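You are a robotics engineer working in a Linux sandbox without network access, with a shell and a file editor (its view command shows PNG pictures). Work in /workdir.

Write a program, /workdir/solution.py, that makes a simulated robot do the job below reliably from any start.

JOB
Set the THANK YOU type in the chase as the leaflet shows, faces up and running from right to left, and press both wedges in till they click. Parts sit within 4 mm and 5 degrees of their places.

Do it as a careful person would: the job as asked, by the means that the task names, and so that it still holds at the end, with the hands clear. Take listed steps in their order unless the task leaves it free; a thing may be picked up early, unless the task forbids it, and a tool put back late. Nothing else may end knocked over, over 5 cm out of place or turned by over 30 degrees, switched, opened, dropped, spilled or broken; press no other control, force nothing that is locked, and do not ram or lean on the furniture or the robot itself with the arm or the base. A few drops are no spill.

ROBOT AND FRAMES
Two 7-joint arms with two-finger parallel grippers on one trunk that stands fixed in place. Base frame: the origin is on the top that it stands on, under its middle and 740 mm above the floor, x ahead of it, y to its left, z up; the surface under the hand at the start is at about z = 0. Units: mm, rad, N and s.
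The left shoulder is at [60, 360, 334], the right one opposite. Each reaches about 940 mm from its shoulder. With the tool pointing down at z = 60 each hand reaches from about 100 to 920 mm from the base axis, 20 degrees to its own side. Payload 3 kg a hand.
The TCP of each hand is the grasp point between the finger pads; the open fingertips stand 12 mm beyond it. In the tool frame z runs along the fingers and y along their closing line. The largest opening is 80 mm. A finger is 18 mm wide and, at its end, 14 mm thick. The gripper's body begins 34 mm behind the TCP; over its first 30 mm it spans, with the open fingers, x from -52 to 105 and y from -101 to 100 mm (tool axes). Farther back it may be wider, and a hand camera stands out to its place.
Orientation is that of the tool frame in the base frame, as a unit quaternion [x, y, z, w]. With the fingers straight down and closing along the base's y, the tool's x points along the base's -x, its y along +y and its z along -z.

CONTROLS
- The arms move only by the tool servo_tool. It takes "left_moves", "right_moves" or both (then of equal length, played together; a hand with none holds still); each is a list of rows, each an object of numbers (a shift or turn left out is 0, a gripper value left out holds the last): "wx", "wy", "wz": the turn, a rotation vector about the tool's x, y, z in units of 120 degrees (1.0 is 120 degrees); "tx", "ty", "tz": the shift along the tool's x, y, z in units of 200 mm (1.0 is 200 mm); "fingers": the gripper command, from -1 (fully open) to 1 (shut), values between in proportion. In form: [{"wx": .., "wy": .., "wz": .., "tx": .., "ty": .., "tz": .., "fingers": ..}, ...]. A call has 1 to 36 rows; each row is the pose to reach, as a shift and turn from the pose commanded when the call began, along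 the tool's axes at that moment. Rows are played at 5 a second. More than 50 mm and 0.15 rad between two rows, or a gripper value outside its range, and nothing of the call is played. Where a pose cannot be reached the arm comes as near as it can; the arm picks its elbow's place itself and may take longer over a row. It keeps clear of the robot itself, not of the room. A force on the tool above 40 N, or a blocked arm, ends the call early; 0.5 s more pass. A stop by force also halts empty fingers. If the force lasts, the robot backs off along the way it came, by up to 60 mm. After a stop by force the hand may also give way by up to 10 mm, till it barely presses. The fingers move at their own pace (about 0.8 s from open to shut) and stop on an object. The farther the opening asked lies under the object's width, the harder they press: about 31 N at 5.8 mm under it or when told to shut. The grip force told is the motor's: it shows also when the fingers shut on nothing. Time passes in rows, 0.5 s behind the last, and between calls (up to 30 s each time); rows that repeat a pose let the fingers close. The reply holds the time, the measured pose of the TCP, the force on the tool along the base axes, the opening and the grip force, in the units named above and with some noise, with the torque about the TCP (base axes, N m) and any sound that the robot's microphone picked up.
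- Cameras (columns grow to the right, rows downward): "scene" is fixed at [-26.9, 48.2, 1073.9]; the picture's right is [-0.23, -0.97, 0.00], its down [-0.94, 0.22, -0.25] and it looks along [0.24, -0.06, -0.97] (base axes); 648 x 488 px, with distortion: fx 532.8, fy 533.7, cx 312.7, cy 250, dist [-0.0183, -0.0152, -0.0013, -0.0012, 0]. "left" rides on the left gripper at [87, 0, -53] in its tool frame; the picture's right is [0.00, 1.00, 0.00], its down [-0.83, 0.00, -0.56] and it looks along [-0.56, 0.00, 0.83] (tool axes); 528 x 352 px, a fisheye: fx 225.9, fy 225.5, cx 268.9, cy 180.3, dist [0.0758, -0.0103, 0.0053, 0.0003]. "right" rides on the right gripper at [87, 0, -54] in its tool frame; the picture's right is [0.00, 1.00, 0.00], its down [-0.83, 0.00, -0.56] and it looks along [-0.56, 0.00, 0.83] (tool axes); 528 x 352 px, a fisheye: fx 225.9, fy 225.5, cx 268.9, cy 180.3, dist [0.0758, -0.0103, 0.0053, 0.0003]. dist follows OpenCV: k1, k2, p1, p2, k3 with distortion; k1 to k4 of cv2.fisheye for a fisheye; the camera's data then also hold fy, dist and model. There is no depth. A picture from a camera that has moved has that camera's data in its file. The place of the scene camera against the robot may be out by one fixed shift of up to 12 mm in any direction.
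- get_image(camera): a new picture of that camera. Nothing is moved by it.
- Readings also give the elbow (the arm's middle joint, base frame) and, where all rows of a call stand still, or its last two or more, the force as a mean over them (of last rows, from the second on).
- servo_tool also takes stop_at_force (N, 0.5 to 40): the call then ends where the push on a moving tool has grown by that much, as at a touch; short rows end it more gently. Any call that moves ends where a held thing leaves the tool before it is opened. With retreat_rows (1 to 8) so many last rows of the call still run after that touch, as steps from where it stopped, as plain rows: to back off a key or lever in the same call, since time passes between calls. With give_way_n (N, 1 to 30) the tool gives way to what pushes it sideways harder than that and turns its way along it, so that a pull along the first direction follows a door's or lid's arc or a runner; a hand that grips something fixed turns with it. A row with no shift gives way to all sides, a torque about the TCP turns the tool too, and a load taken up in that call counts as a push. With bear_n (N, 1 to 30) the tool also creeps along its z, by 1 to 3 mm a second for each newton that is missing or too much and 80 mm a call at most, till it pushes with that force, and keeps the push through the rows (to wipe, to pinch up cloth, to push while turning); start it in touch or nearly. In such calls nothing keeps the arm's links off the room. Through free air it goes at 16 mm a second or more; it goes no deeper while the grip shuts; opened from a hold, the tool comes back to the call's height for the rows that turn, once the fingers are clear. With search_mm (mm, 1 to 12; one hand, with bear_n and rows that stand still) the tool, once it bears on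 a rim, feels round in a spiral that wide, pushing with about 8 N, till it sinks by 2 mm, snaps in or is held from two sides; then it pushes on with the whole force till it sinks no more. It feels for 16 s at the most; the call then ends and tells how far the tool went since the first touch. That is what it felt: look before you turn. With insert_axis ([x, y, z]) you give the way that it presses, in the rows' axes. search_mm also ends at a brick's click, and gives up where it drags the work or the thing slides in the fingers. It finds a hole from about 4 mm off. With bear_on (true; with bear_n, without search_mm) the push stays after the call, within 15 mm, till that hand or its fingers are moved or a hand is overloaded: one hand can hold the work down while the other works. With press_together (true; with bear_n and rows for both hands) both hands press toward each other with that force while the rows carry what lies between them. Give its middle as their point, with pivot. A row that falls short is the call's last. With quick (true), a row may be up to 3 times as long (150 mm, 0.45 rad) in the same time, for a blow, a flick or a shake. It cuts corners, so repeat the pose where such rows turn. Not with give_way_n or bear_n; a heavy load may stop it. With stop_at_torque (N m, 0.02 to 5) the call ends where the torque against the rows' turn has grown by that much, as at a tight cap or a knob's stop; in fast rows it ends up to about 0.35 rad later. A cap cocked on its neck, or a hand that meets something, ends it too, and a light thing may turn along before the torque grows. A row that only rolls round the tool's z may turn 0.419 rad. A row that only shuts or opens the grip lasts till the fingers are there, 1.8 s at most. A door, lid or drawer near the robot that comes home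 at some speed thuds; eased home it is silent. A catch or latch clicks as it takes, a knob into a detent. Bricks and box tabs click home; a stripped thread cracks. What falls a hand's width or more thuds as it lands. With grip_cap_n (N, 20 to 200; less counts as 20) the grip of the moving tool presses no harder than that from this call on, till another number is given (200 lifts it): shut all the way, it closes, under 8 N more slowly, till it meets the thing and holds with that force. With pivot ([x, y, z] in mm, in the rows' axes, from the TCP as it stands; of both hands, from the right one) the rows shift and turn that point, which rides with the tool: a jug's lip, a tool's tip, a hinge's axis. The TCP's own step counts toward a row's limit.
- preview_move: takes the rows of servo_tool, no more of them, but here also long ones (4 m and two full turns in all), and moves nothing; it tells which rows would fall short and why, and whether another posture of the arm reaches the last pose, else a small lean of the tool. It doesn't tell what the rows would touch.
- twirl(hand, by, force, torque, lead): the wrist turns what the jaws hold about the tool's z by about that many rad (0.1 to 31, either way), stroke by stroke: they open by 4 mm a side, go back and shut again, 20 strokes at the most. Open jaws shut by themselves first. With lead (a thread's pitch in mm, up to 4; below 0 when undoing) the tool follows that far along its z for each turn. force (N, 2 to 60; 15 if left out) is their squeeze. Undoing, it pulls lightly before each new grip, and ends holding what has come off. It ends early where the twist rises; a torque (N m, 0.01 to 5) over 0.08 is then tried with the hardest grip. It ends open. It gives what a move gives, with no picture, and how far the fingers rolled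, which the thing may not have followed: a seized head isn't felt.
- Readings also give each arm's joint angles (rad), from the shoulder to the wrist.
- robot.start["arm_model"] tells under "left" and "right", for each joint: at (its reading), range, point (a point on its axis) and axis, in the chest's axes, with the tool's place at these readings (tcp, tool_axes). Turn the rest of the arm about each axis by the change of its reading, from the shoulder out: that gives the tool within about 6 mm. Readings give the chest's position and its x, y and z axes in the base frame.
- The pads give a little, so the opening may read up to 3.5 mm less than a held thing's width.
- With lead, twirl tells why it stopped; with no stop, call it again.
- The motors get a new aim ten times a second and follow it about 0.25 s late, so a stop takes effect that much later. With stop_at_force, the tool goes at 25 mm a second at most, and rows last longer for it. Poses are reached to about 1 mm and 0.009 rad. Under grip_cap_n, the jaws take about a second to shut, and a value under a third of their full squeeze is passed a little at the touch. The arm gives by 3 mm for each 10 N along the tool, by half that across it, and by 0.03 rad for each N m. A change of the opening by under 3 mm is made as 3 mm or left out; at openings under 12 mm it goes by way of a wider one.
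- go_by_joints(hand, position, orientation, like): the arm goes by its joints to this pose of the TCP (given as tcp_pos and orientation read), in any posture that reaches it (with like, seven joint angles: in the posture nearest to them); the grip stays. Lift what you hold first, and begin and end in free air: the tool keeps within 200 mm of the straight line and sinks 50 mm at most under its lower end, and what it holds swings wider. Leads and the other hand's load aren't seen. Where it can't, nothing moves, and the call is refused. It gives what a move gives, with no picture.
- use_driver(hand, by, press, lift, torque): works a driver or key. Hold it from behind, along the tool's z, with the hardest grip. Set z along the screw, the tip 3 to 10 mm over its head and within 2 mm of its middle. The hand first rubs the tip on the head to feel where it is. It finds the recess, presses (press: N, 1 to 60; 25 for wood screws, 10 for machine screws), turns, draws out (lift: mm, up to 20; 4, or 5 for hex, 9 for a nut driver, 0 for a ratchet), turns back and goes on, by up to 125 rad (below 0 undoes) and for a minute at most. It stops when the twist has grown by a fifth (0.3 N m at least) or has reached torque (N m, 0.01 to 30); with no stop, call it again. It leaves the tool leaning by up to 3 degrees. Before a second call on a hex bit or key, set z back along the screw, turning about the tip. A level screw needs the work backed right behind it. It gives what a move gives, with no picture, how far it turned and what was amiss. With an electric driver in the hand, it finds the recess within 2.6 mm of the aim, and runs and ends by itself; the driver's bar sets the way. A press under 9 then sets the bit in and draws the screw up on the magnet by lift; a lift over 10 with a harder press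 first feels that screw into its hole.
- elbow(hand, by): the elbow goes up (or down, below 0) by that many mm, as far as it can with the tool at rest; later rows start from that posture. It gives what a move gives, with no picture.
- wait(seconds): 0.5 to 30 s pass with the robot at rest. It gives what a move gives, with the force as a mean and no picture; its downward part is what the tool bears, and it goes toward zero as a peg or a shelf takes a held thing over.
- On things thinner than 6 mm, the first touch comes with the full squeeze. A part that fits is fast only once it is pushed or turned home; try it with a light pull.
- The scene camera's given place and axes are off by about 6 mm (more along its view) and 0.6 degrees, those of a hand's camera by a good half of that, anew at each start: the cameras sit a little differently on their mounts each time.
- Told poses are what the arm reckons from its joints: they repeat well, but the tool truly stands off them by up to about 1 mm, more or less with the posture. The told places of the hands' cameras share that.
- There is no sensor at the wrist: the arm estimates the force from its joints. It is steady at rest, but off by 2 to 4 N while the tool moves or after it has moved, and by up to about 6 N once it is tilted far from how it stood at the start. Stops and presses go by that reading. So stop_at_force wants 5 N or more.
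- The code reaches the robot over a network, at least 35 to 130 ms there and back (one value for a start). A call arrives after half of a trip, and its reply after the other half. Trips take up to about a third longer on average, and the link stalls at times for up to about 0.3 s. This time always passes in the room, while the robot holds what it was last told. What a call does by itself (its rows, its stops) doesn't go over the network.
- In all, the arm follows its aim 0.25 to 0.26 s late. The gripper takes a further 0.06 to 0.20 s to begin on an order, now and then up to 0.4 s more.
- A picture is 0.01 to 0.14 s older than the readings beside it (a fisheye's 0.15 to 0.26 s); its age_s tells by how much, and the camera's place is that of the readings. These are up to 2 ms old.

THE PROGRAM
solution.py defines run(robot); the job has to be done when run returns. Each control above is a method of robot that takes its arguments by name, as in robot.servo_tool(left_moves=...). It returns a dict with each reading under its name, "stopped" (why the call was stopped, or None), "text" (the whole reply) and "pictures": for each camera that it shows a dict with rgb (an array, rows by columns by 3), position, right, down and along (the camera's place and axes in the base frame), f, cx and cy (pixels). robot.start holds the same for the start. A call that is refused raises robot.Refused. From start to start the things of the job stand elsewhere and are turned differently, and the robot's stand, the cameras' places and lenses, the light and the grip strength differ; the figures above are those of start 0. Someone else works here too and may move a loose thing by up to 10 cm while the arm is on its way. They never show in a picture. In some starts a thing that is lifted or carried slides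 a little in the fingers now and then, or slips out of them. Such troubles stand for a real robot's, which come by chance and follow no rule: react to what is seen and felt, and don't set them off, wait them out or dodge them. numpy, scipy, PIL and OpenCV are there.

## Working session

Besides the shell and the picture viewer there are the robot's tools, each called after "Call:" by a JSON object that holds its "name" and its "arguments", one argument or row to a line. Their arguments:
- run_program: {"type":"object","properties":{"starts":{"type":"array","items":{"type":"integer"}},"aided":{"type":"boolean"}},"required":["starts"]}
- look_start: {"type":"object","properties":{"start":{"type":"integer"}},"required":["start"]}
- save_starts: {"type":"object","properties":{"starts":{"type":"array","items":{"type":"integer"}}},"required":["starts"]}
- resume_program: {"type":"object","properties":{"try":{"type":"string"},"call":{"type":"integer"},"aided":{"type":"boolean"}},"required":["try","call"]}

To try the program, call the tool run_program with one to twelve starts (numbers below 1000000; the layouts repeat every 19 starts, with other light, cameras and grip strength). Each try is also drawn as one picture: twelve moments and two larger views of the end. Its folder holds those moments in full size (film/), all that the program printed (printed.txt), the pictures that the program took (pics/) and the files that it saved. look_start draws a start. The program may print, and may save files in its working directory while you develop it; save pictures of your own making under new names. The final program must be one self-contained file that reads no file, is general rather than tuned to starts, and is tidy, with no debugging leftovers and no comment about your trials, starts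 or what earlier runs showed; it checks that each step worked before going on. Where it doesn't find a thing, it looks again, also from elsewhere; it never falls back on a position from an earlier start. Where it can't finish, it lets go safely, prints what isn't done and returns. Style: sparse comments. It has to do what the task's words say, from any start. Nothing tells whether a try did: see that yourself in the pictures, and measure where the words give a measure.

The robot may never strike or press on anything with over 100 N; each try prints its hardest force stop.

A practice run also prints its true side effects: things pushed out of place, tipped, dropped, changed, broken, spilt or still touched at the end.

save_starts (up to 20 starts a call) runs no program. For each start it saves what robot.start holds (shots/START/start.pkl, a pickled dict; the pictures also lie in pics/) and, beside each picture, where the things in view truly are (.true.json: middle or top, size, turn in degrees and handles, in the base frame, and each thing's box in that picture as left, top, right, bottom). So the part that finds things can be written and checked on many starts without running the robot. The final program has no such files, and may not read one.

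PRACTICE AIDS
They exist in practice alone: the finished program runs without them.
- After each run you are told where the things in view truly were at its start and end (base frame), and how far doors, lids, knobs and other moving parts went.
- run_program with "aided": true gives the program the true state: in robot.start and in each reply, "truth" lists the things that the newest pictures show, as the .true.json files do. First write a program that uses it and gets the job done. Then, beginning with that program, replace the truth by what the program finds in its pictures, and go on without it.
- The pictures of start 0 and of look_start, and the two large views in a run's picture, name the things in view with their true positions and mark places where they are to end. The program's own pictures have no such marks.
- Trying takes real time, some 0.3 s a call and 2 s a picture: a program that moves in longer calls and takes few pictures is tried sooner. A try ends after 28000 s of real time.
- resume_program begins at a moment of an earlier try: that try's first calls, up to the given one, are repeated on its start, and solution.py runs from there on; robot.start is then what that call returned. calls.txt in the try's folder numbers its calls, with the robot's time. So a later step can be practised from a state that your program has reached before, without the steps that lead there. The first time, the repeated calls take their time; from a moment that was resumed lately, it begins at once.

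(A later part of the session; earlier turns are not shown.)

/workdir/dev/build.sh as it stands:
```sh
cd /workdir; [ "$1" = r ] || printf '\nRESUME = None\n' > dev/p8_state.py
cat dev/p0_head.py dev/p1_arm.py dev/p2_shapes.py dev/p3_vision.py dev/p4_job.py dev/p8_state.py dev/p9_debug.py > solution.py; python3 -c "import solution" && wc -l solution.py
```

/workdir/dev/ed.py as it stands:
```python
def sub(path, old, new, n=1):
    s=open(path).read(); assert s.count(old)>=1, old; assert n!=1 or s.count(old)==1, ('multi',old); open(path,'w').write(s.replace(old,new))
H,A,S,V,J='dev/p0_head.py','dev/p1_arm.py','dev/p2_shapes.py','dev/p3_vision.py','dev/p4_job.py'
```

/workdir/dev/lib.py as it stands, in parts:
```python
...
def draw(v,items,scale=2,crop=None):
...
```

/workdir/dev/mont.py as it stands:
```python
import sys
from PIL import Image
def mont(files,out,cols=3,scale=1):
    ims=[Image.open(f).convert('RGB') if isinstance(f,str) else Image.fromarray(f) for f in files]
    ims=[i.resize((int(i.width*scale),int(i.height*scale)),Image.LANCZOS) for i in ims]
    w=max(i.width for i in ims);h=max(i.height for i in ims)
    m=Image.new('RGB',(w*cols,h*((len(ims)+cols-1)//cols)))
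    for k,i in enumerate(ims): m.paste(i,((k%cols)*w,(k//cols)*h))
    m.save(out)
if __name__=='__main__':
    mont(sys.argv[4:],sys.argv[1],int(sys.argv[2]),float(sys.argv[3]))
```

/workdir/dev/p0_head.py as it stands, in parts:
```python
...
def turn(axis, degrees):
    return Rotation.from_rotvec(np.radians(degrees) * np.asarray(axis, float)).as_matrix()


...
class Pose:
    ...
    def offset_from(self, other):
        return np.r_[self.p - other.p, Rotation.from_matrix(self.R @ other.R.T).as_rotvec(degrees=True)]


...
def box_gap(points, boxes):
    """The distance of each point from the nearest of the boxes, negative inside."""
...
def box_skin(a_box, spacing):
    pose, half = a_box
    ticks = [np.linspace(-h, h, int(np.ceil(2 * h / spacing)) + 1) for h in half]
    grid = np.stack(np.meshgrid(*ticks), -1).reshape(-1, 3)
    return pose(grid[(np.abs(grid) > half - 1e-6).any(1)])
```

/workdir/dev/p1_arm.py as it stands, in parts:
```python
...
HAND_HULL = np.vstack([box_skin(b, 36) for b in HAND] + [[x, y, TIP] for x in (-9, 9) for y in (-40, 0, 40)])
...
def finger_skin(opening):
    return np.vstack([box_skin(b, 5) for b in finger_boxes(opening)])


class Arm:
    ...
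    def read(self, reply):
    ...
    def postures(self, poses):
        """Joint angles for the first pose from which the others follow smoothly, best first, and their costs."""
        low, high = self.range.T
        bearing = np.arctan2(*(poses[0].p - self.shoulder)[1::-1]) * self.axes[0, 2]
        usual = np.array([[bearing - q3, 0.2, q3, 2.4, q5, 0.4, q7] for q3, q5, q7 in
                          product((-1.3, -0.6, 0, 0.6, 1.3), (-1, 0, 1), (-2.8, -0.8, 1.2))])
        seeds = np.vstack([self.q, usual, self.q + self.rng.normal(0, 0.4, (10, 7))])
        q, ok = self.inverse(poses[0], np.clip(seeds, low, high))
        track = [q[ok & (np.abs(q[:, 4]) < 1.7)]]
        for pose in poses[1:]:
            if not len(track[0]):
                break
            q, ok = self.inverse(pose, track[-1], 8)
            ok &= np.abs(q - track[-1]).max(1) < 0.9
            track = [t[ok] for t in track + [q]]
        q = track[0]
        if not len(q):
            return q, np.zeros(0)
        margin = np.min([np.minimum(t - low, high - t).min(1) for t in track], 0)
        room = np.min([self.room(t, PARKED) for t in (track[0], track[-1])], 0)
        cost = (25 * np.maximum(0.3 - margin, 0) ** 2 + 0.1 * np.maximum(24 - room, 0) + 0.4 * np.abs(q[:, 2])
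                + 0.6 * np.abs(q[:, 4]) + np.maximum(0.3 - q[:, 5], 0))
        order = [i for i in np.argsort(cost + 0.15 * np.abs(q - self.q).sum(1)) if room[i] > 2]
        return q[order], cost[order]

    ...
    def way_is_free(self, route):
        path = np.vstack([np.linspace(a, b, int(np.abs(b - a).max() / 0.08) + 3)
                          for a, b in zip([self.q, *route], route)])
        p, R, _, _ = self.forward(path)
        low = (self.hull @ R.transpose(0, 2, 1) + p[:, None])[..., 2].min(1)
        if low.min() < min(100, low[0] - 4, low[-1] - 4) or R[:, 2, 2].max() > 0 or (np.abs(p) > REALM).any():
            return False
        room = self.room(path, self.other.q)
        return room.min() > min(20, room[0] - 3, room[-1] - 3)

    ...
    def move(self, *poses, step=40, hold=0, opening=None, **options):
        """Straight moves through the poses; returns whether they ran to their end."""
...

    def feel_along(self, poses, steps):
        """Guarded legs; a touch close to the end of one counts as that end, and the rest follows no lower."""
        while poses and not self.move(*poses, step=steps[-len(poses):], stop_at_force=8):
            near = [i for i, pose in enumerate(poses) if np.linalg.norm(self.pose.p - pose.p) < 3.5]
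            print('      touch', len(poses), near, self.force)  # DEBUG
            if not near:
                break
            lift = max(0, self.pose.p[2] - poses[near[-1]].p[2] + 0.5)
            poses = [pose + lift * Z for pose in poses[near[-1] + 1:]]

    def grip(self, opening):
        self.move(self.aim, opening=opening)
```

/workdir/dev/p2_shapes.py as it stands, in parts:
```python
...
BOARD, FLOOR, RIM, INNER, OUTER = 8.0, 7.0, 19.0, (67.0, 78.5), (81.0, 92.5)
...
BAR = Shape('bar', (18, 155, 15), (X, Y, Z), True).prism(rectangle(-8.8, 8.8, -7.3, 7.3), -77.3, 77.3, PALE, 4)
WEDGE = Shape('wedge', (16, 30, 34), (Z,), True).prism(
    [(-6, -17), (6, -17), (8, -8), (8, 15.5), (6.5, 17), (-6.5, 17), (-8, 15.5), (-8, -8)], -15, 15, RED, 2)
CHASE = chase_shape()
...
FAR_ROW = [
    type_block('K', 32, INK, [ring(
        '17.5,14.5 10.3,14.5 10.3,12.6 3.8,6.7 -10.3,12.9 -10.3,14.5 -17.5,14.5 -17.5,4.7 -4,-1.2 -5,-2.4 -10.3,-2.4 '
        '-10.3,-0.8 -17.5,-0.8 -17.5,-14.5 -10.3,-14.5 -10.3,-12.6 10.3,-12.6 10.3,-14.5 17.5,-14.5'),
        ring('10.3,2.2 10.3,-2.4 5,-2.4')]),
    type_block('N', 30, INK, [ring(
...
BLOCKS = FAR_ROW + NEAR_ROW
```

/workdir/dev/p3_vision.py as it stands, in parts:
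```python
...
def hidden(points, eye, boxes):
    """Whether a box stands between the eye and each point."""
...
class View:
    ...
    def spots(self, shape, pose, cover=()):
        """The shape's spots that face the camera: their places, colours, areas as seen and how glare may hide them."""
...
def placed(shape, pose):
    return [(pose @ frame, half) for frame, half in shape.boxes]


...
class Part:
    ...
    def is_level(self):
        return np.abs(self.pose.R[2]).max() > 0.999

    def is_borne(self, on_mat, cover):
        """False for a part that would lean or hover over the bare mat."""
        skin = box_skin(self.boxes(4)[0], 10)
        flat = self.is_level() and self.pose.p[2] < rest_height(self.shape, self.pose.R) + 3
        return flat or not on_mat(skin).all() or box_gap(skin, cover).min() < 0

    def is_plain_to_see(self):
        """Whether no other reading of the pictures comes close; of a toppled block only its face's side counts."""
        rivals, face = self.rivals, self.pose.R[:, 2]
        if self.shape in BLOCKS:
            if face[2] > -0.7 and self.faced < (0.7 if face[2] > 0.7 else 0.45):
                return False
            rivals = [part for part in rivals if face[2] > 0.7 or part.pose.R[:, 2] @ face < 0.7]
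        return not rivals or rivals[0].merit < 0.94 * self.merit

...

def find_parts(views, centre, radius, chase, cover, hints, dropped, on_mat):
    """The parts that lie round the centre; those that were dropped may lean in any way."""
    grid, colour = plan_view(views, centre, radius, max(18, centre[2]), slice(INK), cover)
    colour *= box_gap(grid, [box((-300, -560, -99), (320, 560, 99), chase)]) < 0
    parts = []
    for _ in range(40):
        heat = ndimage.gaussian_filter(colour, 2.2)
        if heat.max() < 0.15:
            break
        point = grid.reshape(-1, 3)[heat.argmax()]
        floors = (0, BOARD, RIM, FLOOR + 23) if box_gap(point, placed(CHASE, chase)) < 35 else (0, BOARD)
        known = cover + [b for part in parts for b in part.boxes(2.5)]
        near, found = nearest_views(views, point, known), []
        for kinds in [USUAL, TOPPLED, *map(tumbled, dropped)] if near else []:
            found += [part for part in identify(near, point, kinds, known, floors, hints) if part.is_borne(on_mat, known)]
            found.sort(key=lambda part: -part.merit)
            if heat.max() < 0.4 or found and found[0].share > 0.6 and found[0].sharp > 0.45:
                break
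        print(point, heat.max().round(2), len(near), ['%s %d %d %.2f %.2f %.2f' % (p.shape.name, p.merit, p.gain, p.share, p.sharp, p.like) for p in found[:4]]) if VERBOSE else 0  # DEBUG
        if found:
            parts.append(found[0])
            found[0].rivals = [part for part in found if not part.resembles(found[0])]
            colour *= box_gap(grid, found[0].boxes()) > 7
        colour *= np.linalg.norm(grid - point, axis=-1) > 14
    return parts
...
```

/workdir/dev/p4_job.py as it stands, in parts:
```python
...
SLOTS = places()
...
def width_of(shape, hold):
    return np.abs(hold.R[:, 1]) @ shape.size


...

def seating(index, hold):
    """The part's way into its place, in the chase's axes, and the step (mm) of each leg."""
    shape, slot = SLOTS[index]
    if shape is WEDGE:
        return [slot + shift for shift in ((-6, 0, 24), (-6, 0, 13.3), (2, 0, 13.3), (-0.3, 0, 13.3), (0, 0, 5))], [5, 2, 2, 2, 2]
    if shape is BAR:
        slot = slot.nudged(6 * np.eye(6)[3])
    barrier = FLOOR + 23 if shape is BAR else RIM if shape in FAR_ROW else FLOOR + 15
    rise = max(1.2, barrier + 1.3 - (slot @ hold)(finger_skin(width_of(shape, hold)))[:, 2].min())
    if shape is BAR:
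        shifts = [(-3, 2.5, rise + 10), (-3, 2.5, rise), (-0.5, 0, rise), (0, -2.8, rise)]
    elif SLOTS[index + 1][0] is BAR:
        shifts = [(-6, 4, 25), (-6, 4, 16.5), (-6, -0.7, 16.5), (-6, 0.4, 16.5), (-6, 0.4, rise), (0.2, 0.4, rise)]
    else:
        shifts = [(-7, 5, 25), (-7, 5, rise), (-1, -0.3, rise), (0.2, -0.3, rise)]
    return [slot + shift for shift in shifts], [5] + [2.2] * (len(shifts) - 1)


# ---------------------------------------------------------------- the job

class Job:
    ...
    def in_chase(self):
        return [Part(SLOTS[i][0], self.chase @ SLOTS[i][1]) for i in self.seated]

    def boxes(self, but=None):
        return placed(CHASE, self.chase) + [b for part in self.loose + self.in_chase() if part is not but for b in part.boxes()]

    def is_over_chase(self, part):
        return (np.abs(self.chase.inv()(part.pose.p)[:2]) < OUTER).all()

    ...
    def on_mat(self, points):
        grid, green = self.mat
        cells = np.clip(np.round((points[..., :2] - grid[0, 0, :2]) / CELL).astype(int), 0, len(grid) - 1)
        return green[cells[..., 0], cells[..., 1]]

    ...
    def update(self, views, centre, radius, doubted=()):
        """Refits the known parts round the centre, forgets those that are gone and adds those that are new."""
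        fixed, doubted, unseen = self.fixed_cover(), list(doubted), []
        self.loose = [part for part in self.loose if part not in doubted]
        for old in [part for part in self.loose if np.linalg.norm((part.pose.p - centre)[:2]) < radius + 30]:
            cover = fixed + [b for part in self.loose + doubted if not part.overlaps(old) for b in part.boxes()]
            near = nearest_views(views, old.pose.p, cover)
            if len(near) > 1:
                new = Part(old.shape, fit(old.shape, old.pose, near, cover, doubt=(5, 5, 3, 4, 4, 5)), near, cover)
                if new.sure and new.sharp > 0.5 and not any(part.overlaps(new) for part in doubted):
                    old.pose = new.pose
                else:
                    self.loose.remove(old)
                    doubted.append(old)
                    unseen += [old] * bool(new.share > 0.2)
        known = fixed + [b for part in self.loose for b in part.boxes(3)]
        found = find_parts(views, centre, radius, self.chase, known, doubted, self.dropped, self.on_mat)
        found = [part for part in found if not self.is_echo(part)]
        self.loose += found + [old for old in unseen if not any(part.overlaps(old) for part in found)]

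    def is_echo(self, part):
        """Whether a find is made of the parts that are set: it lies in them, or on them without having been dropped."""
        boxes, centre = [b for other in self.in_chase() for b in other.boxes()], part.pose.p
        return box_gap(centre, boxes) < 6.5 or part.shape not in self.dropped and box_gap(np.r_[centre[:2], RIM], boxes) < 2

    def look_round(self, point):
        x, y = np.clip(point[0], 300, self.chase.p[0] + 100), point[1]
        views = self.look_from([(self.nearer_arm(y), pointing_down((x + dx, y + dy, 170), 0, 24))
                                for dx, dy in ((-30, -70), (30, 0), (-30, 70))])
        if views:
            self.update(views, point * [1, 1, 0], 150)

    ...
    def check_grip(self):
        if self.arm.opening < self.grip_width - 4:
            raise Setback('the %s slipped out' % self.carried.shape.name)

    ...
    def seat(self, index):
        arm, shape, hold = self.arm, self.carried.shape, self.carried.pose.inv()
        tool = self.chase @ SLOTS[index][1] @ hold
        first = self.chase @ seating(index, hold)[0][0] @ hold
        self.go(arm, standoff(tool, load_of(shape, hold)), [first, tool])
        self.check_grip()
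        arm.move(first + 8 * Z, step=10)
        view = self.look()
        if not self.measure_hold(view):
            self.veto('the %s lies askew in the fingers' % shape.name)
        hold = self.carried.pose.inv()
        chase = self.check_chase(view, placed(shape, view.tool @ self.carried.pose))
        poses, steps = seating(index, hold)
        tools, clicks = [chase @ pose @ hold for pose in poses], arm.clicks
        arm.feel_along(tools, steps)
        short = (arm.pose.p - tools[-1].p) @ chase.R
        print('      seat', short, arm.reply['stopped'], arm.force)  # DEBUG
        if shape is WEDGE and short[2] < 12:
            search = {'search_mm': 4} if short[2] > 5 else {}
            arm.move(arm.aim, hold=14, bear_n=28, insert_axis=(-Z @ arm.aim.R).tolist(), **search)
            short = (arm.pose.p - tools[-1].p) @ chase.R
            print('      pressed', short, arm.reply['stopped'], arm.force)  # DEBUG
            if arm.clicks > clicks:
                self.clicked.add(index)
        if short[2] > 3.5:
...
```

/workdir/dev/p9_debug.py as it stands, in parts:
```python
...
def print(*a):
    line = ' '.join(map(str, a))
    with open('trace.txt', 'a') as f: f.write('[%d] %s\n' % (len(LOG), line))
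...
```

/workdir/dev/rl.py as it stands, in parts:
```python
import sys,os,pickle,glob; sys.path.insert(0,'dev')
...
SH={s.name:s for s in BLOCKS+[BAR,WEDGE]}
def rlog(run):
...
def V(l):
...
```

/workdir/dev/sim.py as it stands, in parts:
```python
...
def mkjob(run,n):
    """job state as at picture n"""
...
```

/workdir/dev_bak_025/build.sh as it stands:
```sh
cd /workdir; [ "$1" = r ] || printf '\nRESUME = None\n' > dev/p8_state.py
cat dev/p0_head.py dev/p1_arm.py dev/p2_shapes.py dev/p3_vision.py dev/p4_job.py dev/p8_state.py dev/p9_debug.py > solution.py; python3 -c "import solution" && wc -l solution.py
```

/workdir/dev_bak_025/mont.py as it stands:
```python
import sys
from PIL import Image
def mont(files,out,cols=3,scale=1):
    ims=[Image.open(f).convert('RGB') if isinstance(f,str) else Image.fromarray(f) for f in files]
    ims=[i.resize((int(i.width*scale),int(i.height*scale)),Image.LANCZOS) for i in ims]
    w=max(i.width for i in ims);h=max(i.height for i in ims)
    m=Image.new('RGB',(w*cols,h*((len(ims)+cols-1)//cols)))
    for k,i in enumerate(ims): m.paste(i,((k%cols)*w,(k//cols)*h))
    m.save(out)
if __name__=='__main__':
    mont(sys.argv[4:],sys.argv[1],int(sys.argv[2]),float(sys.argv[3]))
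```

```bash
cd /workdir && grep "survey" runs/027_start34/trace.txt | head -1; python3 dev/rl.py 027_start34 1.45 50 51 54 56
```

```text
[24]   survey [] heart(437,256) wedge(244,-228) flower(273,177) wedge(258,-402) O(469,52) bar(452,-379) bar(408,-229) Y(486,165) A(457,319) T(350,243) N(426,178) K(273,309) H(274,111) U(196,241)
```

View /workdir/pics/b.png

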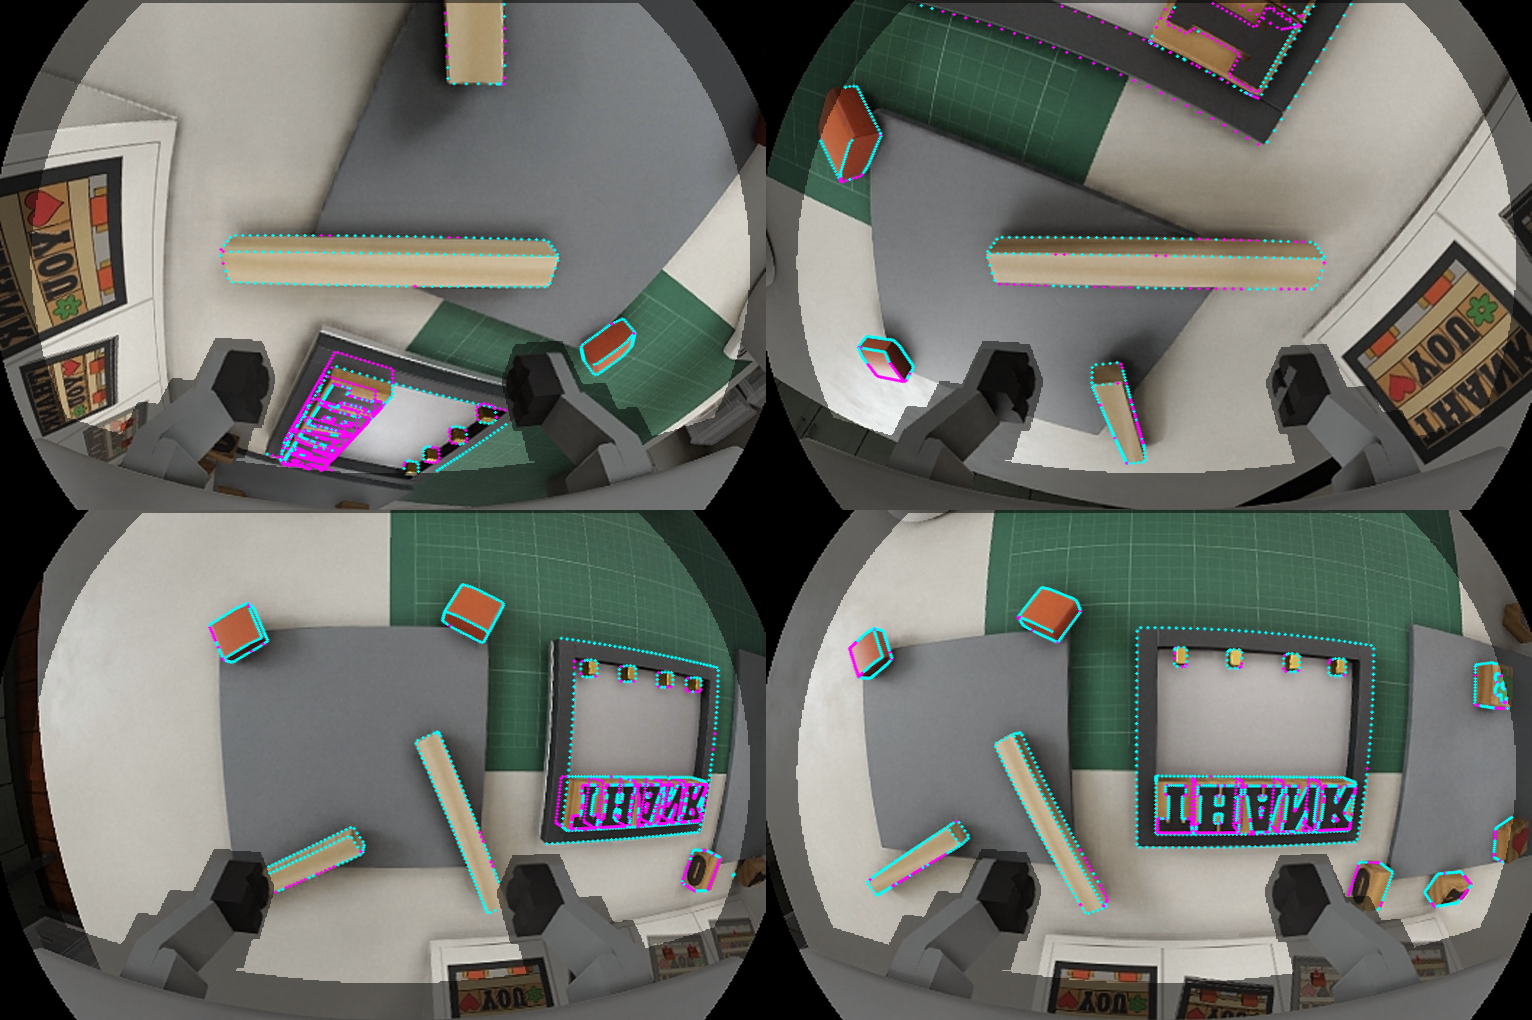

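```bash
cd /workdir && cat > dev/t28.py <<'EOF'
exec(open('dev/sim.py').read())
job,log=mkjob('027_start34',51)
for n in (51,52,53,54,57,61): print(n,[(nm,np.round(p[0]).tolist()) for nm,p in log[n-1]['loose'] if nm=='bar'])
for a,l in zip(job.arms,log): pass
VERBOSE=1
views=[V(l) for l in log[49:51]]
part=[p for p in job.loose if p.shape is BAR and p.pose.p[1]>-300][0]
job.update(views,part.pose.p,65,[part])
for p in job.loose:
    if p.shape is BAR: print(p.pose.p,p.pose.R[:,1],p.pose.R[:,2],getattr(p,'share',0),getattr(p,'sharp',0),getattr(p,'gain',0))
ph=job.loose[-1]
mont([draw(v,[(BAR,ph.pose)],1.5) for v in views],'pics/b.png',2,1)
EOF
python3 dev/t28.py
```

```text
51 [('bar', [452.0, -379.0, 15.0]), ('bar', [408.0, -230.0, 16.0])]
52 [('bar', [452.0, -379.0, 15.0]), ('bar', [408.0, -229.0, 15.0]), ('bar', [406.0, -219.0, 28.0])]
53 [('bar', [452.0, -379.0, 15.0]), ('bar', [408.0, -229.0, 15.0]), ('bar', [406.0, -219.0, 28.0])]
54 [('bar', [452.0, -379.0, 15.0]), ('bar', [408.0, -229.0, 15.0])]
57 [('bar', [452.0, -380.0, 15.0]), ('bar', [408.0, -230.0, 16.0]), ('bar', [452.0, -378.0, 26.0])]
61 [('bar', [452.0, -380.0, 15.0]), ('bar', [408.0, -230.0, 16.0]), ('bar', [452.0, -378.0, 26.0]), ('bar', [412.0, -210.0, 27.0])]
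[ 439.13 -214.71   18.  ] 0.9 2 ['bar 3822 3155 0.97 0.84 0.70', 'bar 3650 3164 0.98 0.85 0.70', 'bar 3645 3164 0.98 0.85 0.70', 'bar 3645 3164 0.98 0.85 0.70']
[ 427.13 -194.71   18.  ] 0.19 1 ['bar 1028 1821 0.60 0.41 0.70']
[ 452.37 -379.41   14.83] [-0.49  0.87  0.08] [ 0.12 -0.02  0.99] 0 0 0
[ 407.91 -229.43   15.5 ] [-0.91 -0.42 -0.  ] [-0. -0.  1.] 0.9746537783275919 0.8429174736814533 3155.199044687252
[ 406.07 -218.57   28.  ] [-0.91 -0.42  0.  ] [-0.42  0.91 -0.  ] 0.5962828837813033 0.4149620137414385 1821.5494296517027
```

```bash
cd /workdir && grep -v "sits [THAN] " runs/027_start21/trace.txt | cut -c1-130 | awk '{n=substr($1,2)+0} (n>=45&&n<=72)'; echo; cut -c1-130 runs/027_start25/trace.txt | awk '{n=substr($1,2)+0} (n>=26&&n<=38)'; echo; grep -h touch runs/027*/trace.txt | cut -c1-60 | awk '{print $3,$4,$5}' | sort | uniq -c
```

```text
[46]     seen N [434.3 186.7  19.2] yaw 76 tilt 0 0.76 0.59 rival 0.77 2 | true letter n block [ 0.3 -0.3 -0.8] yaw 77 tilt 0
[46]     N set 0.1 
[47]       pre-grasp [-0.2  0.5 -0.6] 0.74 0.62
[48]       in hand [ 0.4  0.4 -0.3 -0.1  0.3  0.2] 1.00 0.57
[48]       chase [0.5 0.6 0.1 0.1] 0.59
[48]       seat [-0.6 -0.1  0.3] None [-1.  -2.1  0.2]
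[49]       chase [-0.4 -0.1  0.4 -0.1] 0.53
[51]     seen K [190.4 172.6  11.5] yaw 79 tilt 0 0.76 0.57 rival 0.30 2 | true letter k block [ 0.4  0.6 -0.5] yaw 79 tilt 0
[51]     K set 0.8 
[52]       pre-grasp [ 0.   0.5 -0.1] 0.76 0.54
[53]       in hand [0.2 0.3 1.  0.1 0.6 0. ] 1.00 0.35
[53]       chase [-0.1  0.6  0.7 -0.3] 0.49
[53]       touch 6 [] [-0.2  1.4  0.3]
[53]       seat [-6.6  0.3  9.4] stopped in row 15 (right hand): the force on the tool changed by as much as was asked; the comman
[53] Setback: the K did not go down into its place
[54]       in hand [ 0.2  0.4 -0.7  0.1  0.7  0. ] 1.00 0.60
[54]       put down [ 0.3  0.5 -0.2] None
[58]       chase [ 0.2 -0.7  0.1  0.1] 0.65
[58]       sits K [-0.7 -2.5 -0.3  0.1  0.4 -0.6] -0.15 0.06 -0.01
[58]   audit [0, 1, 2, 3] heart(485,293) flower(274,178) wedge(299,-230) wedge(239,-294) bar(422,-315) bar(344,-382) Y(427,274) U(
[60]     seen K [179.1 125.4  11.5] yaw -1 tilt 0 0.81 0.62 rival 0.32 2 | true letter k block [ 0.1  0.4 -0.5] yaw -1 tilt 0
[60]     K set 1.0 
[61]       pre-grasp [0.5 0.2 0.6] 0.79 0.53
[62]       in hand [-0.   0.6 -0.5  0.  -0.1  0.1] 1.00 0.50
[62]       chase [-0.2  0.4  0.8  0. ] 0.50
[62]       touch 6 [] [-0.6  1.2 -1.7]
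[62]       seat [-6.1  0.   8.2] stopped in row 16 (right hand): the force on the tool changed by as much as was asked; the comman
[62] Setback: the K did not go down into its place
[63]       in hand [-0.1  0.5 -0.   0.   0.2  0.1] 1.00 0.59
[63]       put down [-0.2  0.2  0.2] None
[67]       chase [ 0.2 -0.5 -0.   0. ] 0.66
[67]       sits K [ 0.3 -2.2 -0.5  0.3 -0.2 -0.3] -0.15 0.05 -0.04
[67]   audit [0, 1, 2, 3] heart(485,293) flower(274,178) wedge(299,-230) wedge(239,-294) bar(422,-315) bar(344,-382) Y(427,274) U(
[69]     seen K [211.7  58.9  11.5] yaw -44 tilt 0 0.79 0.68 rival 0.35 2 | true letter k block [ 0.7  0.9 -0.5] yaw -45 tilt 0
[69]     K set 1.2 
[70]       pre-grasp [ 0.3 -0.4  0.1] 0.84 0.56
[71]       in hand [-0.1  0.6 -0.4  0.  -0.2  0.1] 1.00 0.54
[71]       chase [-0.5  0.6  0.8 -0.1] 0.53
[71]       seat [-0.4 -0.5 -0.5] None [-1.7  2.2 -1.2]
[72]       chase [ 0.3 -0.1  0.3 -0. ] 0.62
[72]       sits K [-0.4  1.5  0.5 -0.5 -0.6  0.1] 0.72 0.58 0.80

[26]     seen T [355.7 236.5  19.5] yaw -91 tilt 0 0.78 0.55 rival 0.49 2 | true letter t block [-0.3  0.5 -0.5] yaw -92 tilt 0
[26]     T set 1.0 
[27]       pre-grasp [-0.3 -0.6  0.2] 0.77 0.60
[28]       in hand [ 0.5  0.2  1.7  0.1  0.  -0.1] 1.00 0.52
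[28]       chase [-0.7 -1.1  0.1 -0.4] 0.55
[28]       touch 4 [] [ 1.1 -1.6  0.5]
[28]       seat [-6.8  5.9 18.4] stopped in row 5 (right hand): the held thing left the tool; the commanded pose is now the measur
[28] Setback: the T did not go down into its place
[35]       chase [ 0.3  0.1 -0.1 -0. ] 0.57
[35]       sits T [-6.9  5.3  0.1 -0.1  0.2  2.9] 0.83 0.61 0.86
[35]   audit [] heart(353,170) wedge(261,-335) wedge(240,-233) flower(185,195) bar(416,-193) bar(349,-331) Y(469,256) N(429,169) A
[37]     seen T [ 379.4 -129.3   18.8] yaw -86 tilt 1 0.72 0.58 rival 0.44 2 | true letter t block [-0.6  0.7 -0.2] yaw -87 tilt 0
[37]     T set 1.5 
[38]       pre-grasp [ 0.1 -0.1 -0.2] 0.70 0.68

      2 1 [] [
      1 1 [] [-1.
      1 4 [1] [-0.9
      2 4 [2, 3]
      1 4 [] [
      3 5 [2, 3]
      1 6 [] [-0.2
      1 6 [] [-0.6
```

```bash
cd /workdir && cat > dev/t29.py <<'EOF'
exec(open('dev/rl.py').read())
log=rlog('027_start21')
for n in (53,62,71):
    l=log[n-1]; m=log[n]; T={t['name']:t for t in l['truth']}
    bel=Pose(*l['tool'])@Pose(*(m['carried'] or l['carried'])[1]); ch=Pose(*m['chase'])
    print(n,l['side'],'K believed',bel.p,np.degrees(np.arctan2(bel.R[1,0],bel.R[0,0])).round(1),'true',T['letter k block']['centre'],T['letter k block']['yaw'],'| chase',ch.p,ch.offset_from(Pose())[5].round(1),T['type chase']['centre'],T['type chase']['yaw'],'N',T['letter n block']['centre'],T['letter n block']['yaw'], 'toolx',Pose(*l['tool']).R[:,0], (Pose(*l['carried'][1])).p)
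EOF
python3 dev/t29.py; grep -n "stopped in row 15" runs/027_start21/trace.txt | cut -c1-400 | head -2
```

```text
53 right K believed [380.9   -4.55  50.14] 0.3 true [381.0, -3.0, 51.0] -89.0 | chase [339.95 -68.91   0.  ] 0.0 [340.0, -70.0, 10.0] -90.0 N [386.0, -40.0, 19.0] -89.0 toolx [-0.01  1.    0.  ] [-0.15 -0.2  11.7 ]
62 right K believed [381.45  -4.8   51.32] 0.1 true [381.0, -4.0, 51.0] -90.0 | chase [339.96 -69.15   0.  ] 0.1 [340.0, -70.0, 10.0] -90.0 N [386.0, -40.0, 19.0] -89.0 toolx [-0.  1. -0.] [-0.22 -0.21 12.2 ]
71 right K believed [381.21  -5.05  50.5 ] 0.2 true [382.0, -5.0, 51.0] -90.0 | chase [339.71 -69.03   0.  ] 0.0 [340.0, -70.0, 10.0] -90.0 N [386.0, -40.0, 19.0] -89.0 toolx [-0.    1.    0.01] [-0.11 -0.26 11.8 ]
40:[53]       seat [-6.6  0.3  9.4] stopped in row 15 (right hand): the force on the tool changed by as much as was asked; the commanded pose now lies on the row's line, as far along as the tool got [-0.2  1.4  0.3]
```

```bash
cd /workdir && python3 - <<'EOF'
exec(open('dev/ed.py').read())
s=open(A).read(); a,b=s.index('    def feel_along'),s.index('    def grip(self'); open(A,'w').write(s[:a]+s[b:])
s=open(J).read(); a,b=s.index('def seating('),s.index('# ---------------------------------------------------------------- the job')
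s=s[:a]+'''def seating(index, hold):
    """The part's way into its place, in the chase's axes, as strokes that may each end in a touch."""
    shape, slot = SLOTS[index]
    if shape is BAR:
        slot = Pose(slot.p, turn(X, 6))
    barrier = FLOOR + 23 if shape is BAR else RIM if shape in FAR_ROW else FLOOR + 15
    rise = max(1.2, barrier + 1.3 - (slot @ hold)(finger_skin(width_of(shape, hold)))[:, 2].min())
    if shape is WEDGE:
        strokes = [(-6, 0, 24), (-6, 0, 13.3), (2, 0, 13.3)], [(-0.3, 0, 13.3), (0, 0, 5)]
    elif shape is BAR:
        strokes = [(-3, 2.5, rise + 10), (-3, 2.5, rise)], [(-0.5, 0, rise), (0, -2.8, rise)]
    elif SLOTS[index + 1][0] is BAR:
        strokes = [(-6, 5, 25), (-6, 5, 16.5), (-6, -1.6, 16.5)], [(-6, -0.7, 16.5), (-6, -0.7, rise)], [(0.2, -0.7, rise)]
    else:
        strokes = [(-7, 5, 25), (-7, 5, rise)], [(-1, -0.3, rise), (0.2, -0.3, rise)]
    return [[slot + shift for shift in stroke] for stroke in strokes]


'''+s[b:]
open(J,'w').write(s)
sub(J,'seating(index, hold)[0][0] @ hold','seating(index, hold)[0][0] @ hold')
sub(J,'''        poses, steps = seating(index, hold)
        tools, clicks = [chase @ pose @ hold for pose in poses], arm.clicks
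        arm.feel_along(tools, steps)
        short = (arm.pose.p - tools[-1].p) @ chase.R
''','''        strokes, felt, clicks = seating(index, hold), np.zeros(3), arm.clicks
        for stroke in strokes:
            tools = [chase @ (pose + felt) @ hold for pose in stroke]
            if not arm.move(*tools, step=2.2, stop_at_force=8):
                short = (arm.pose.p - tools[-1].p) @ chase.R
                print('      touch', strokes.index(stroke), short)  # DEBUG
                if np.linalg.norm(short) > 5:
                    break
                felt += 0, short[1], short[2] + 0.5 * (short[2] > 0.5)
        self.check_grip()
        end = chase @ strokes[-1][-1] @ hold
        short = (arm.pose.p - end.p) @ chase.R
''')
sub(J,'''            short = (arm.pose.p - tools[-1].p) @ chase.R
            print('      pressed',''','''            short = (arm.pose.p - end.p) @ chase.R
            print('      pressed',''')
# credible finds
s=open(V).read(); a,b=s.index('    def is_borne(self'),s.index('    def is_plain_to_see')
s=s[:a]+'''    def echo(self, views, boxes):
        """How much of it is seen only in front of the boxes."""
        echoed = area = 0
        for view in views:
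            points, _, areas, _ = view.spots(self.shape, self.pose, boxes)
            echoed, area = echoed + areas @ hidden(2 * points - view.eye.p, view.eye.p, boxes), area + areas.sum()
        return echoed / max(area, 1)

'''+s[b:]
open(V,'w').write(s)
sub(V,'hints, dropped, on_mat):','hints, dropped, is_credible):')
sub(V,'''        floors = (0, BOARD, RIM, FLOOR + 23) if box_gap(point, placed(CHASE, chase)) < 35 else (0, BOARD)''',
      '''        floors = (0, BOARD, RIM, FLOOR + 23) if dropped and box_gap(point, placed(CHASE, chase)) < 35 else (0, BOARD)''')
sub(V,'if part.is_borne(on_mat, known)]','if is_credible(part, near, parts)]')
s=open(J).read(); a,b=s.index('    def is_echo(self'),s.index('    def look_round(self')
s=s[:a]+'''    def is_credible(self, part, views, found):
        """False for a find that would cut into a known part or hover, or that only repeats what lies behind it."""
        others = [b for other in found + self.loose + self.in_chase() for b in other.boxes()]
        if box_gap(part.pose.p, others) < 5:
            return False
        if self.dropped and self.is_over_chase(part):
            return True
        skin = box_skin(part.boxes()[0], 10)
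        low = skin[:, 2].min()
        touches = box_gap(skin, others + placed(CHASE, self.chase)).min() < 6
        borne = part.is_level() and low < 3 or low < BOARD + 5 and not self.on_mat(skin).all() or touches and (low < BOARD + 5 or self.dropped)
        return borne and part.echo(views, others) < 0.5

'''+s[b:]
open(J,'w').write(s)
sub(J,'''self.dropped, self.on_mat)
        found = [part for part in found if not self.is_echo(part)]
''','''self.dropped, self.is_credible)
''')
# postures and loaded routes
sub(A,'''+ 0.4 * np.abs(q[:, 2])
                + 0.6 * np.abs(q[:, 4]) + np.maximum(0.3 - q[:, 5], 0))''','''+ 0.4 * np.abs(q[:, 2])
                + 0.6 * np.abs(q[:, 4]) + 3 * np.maximum(np.abs(q[:, [2, 4]]) - 1, 0).sum(1) + np.maximum(0.3 - q[:, 5], 0))''')
sub(A,'''        room = self.room(path, self.other.q)
''','''        if self.hull is not HAND_HULL and (p[:, 2] > max(p[0, 2], p[-1, 2]) + 150).any():
            return False
        room = self.room(path, self.other.q)
''')
sub('dev/p9_debug.py','> 210','> 330')
EOF
sh dev/build.sh; cat > dev/t30.py <<'EOF'
exec(open('dev/sim.py').read())
import re
nm=lambda t:{'spacer':'bar','locking':'wedge'}.get(t.split()[0],t.split()[1].upper() if t.startswith('letter') else t.split()[0])
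def show(job,T,centre,radius):
    T=[t for t in T if nm(t['name']) in SH and np.linalg.norm((np.array(t['centre'])-centre)[:2])<radius and not any(np.linalg.norm(p.pose.p-t['centre'])<9 for p in job.in_chase())]
    miss=[(nm(t['name']),t['centre']) for t in T if min([np.linalg.norm(p.pose.p-t['centre']) for p in job.loose]+[99])>12]
    return miss
for f in sorted(glob.glob('runs/02[57]*/log.pkl'))[int(sys.argv[1])::2]:
    run=f[5:-8]; log=rlog(run); tr=open(f.replace('log.pkl','trace.txt')).read().splitlines()
    first=next(i for i,x in enumerate(log) if x['loose']); job,_=mkjob(run,first+1); job.loose=[]
    job.update([V(l) for l in log[first-14:first]],job.chase.p,650)
    T=list({(t['name'],tuple(t['centre'])):t for l in log[first-14:first] for t in l['truth']}.values())
    extra=[(p.shape.name,p.pose.p.round()) for p in job.loose if min(np.linalg.norm(p.pose.p-t['centre']) for t in T)>12]
    print(run,len(job.loose),'miss',show(job,T,job.chase.p,900),'extra',extra,flush=True)
    for t in tr:
        m=re.match(r'\[(\d+)\] Setback: .*(slipped|left the tool)',t)
        if not m: continue
        n=int(m[1]); name=next((l['carried'][0] for l in log[n-1:n] if l['carried']),None)
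        job,_=mkjob(run,n+1); job.dropped={SH[x] for x in SH if x not in [p.shape.name for p in job.loose+job.in_chase()]} or {BAR,WEDGE}
        vs=[V(l) for l in log[n:n+3]]; c=np.mean([l['tool'][0] for l in log[n:n+3]],0)*[1,1,0]+[20,0,0]
        job.update(vs,c,170); T=list({(t['name'],tuple(t['centre'])):t for l in log[n:n+3] for t in l['truth']}.values())
        extra=[(p.shape.name,p.pose.p.round()) for p in job.loose if np.linalg.norm(p.pose.p-c)<170 and min(np.linalg.norm(p.pose.p-t['centre']) for t in T)>12]
        print('   drop',n,[s.name for s in job.dropped],'miss',show(job,T,c,170),'extra',extra,flush=True)
EOF
python3 dev/t28.py | tail -4; (timeout 560 python3 dev/t30.py 0 > dev/o0.txt 2>&1 &); timeout 540 python3 dev/t30.py 1 > dev/o1.txt 2>&1; sleep 10; cat dev/o0.txt dev/o1.txt | cut -c1-200
```

```text
1737 solution.py
[ 439.13 -214.71   18.  ] 0.9 2 ['bar 3822 3155 0.97 0.84 0.70', 'bar 3650 3164 0.98 0.85 0.70', 'bar 3645 3164 0.98 0.85 0.70', 'bar 3645 3164 0.98 0.85 0.70']
[ 427.13 -194.71   18.  ] 0.19 1 []
[ 452.37 -379.41   14.83] [-0.49  0.87  0.08] [ 0.12 -0.02  0.99] 0 0 0
[ 407.91 -229.43   15.5 ] [-0.91 -0.42 -0.  ] [-0. -0.  1.] 0.9746537783275919 0.8429174736814533 3155.199044687252
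025_start12 14 miss [] extra []
025_start17 14 miss [] extra []
025_start25 14 miss [] extra []
025_start32 14 miss [] extra []
025_start4 14 miss [] extra []
Traceback (most recent call last):
  File "/workdir/dev/t30.py", line 22, in <module>
    extra=[(p.shape.name,p.pose.p.round()) for p in job.loose if np.linalg.norm(p.pose.p-c)<170 and min(np.linalg.norm(p.pose.p-t['centre']) for t in T)>12]
                                                                                                    ~~~^^^^^^^^^^^^^^^^^^^^^^^^^^^^^^^^^^^^^^^^^^^^^^^^^
ValueError: min() iterable argument is empty
025_start16 14 miss [] extra []
025_start18 14 miss [] extra []
025_start3 14 miss [] extra []
   drop 52 ['wedge', 'bar'] miss [] extra []
   drop 99 ['wedge', 'bar'] miss [] extra [('bar', array([ 294., -119.,   28.]))]
   drop 134 ['wedge', 'bar'] miss [] extra []
025_start33 14 miss [] extra []
   drop 61 ['heart'] miss [] extra []
   drop 175 ['wedge', 'bar'] miss [] extra []
025_start5 14 miss [] extra []
025_start9 14 miss [] extra []
   drop 47 ['K'] miss [] extra []
   drop 82 ['Y'] miss [] extra []
   drop 93 ['Y'] miss [] extra []
027_start18 14 miss [] extra []
027_start21 14 miss [] extra []
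027_start27 14 miss [] extra []
027_start30 14 miss [] extra []
027_start34 14 miss [] extra []
   drop 134 ['Y'] miss [] extra []
   drop 158 ['O'] miss [] extra []
   drop 190 ['O'] miss [] extra []
027_start44 14 miss [] extra []
```

```bash
cd /workdir && python3 - <<'EOF'
exec(open('dev/ed.py').read())
s=open(J).read(); a,b=s.index('    def is_credible(self'),s.index('    def look_round(self')
s=s[:a]+'''    def is_credible(self, part, views, found):
        """False for a find that would cut into a known part or hover, or that only repeats what lies behind it."""
        known = found + self.loose + self.in_chase()
        boxes = [b for other in known for b in other.boxes()]
        if box_gap(part.pose.p, boxes) < 5:
            return False
        fallen = any(shape is part.shape or shape in BLOCKS and part.shape in BLOCKS for shape in self.dropped)
        if fallen and self.is_over_chase(part) and sum(other.shape is part.shape for other in known) < 2:
            return True
        skin = box_skin(part.boxes()[0], 10)
        height = skin[:, 2].min()
        if box_gap(skin, boxes + placed(CHASE, self.chase)).min() < 6:
            borne = fallen or height < BOARD + 5
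        else:
            borne = part.is_level() and height < 3 if self.on_mat(skin).all() else height < BOARD + 5
        return borne and part.echo(views, boxes) < 0.5

'''+s[b:]
open(J,'w').write(s)
sub('dev/t30.py','and min(np.linalg.norm(p.pose.p-t[\'centre\']) for t in T)>12]\n        print','and min([np.linalg.norm(p.pose.p-t[\'centre\']) for t in T]+[99])>12]\n        print')
EOF
sh dev/build.sh; (timeout 1500 python3 dev/t30.py 0 > dev/o0.txt 2>&1 &)
```

```text
1741 solution.py
```

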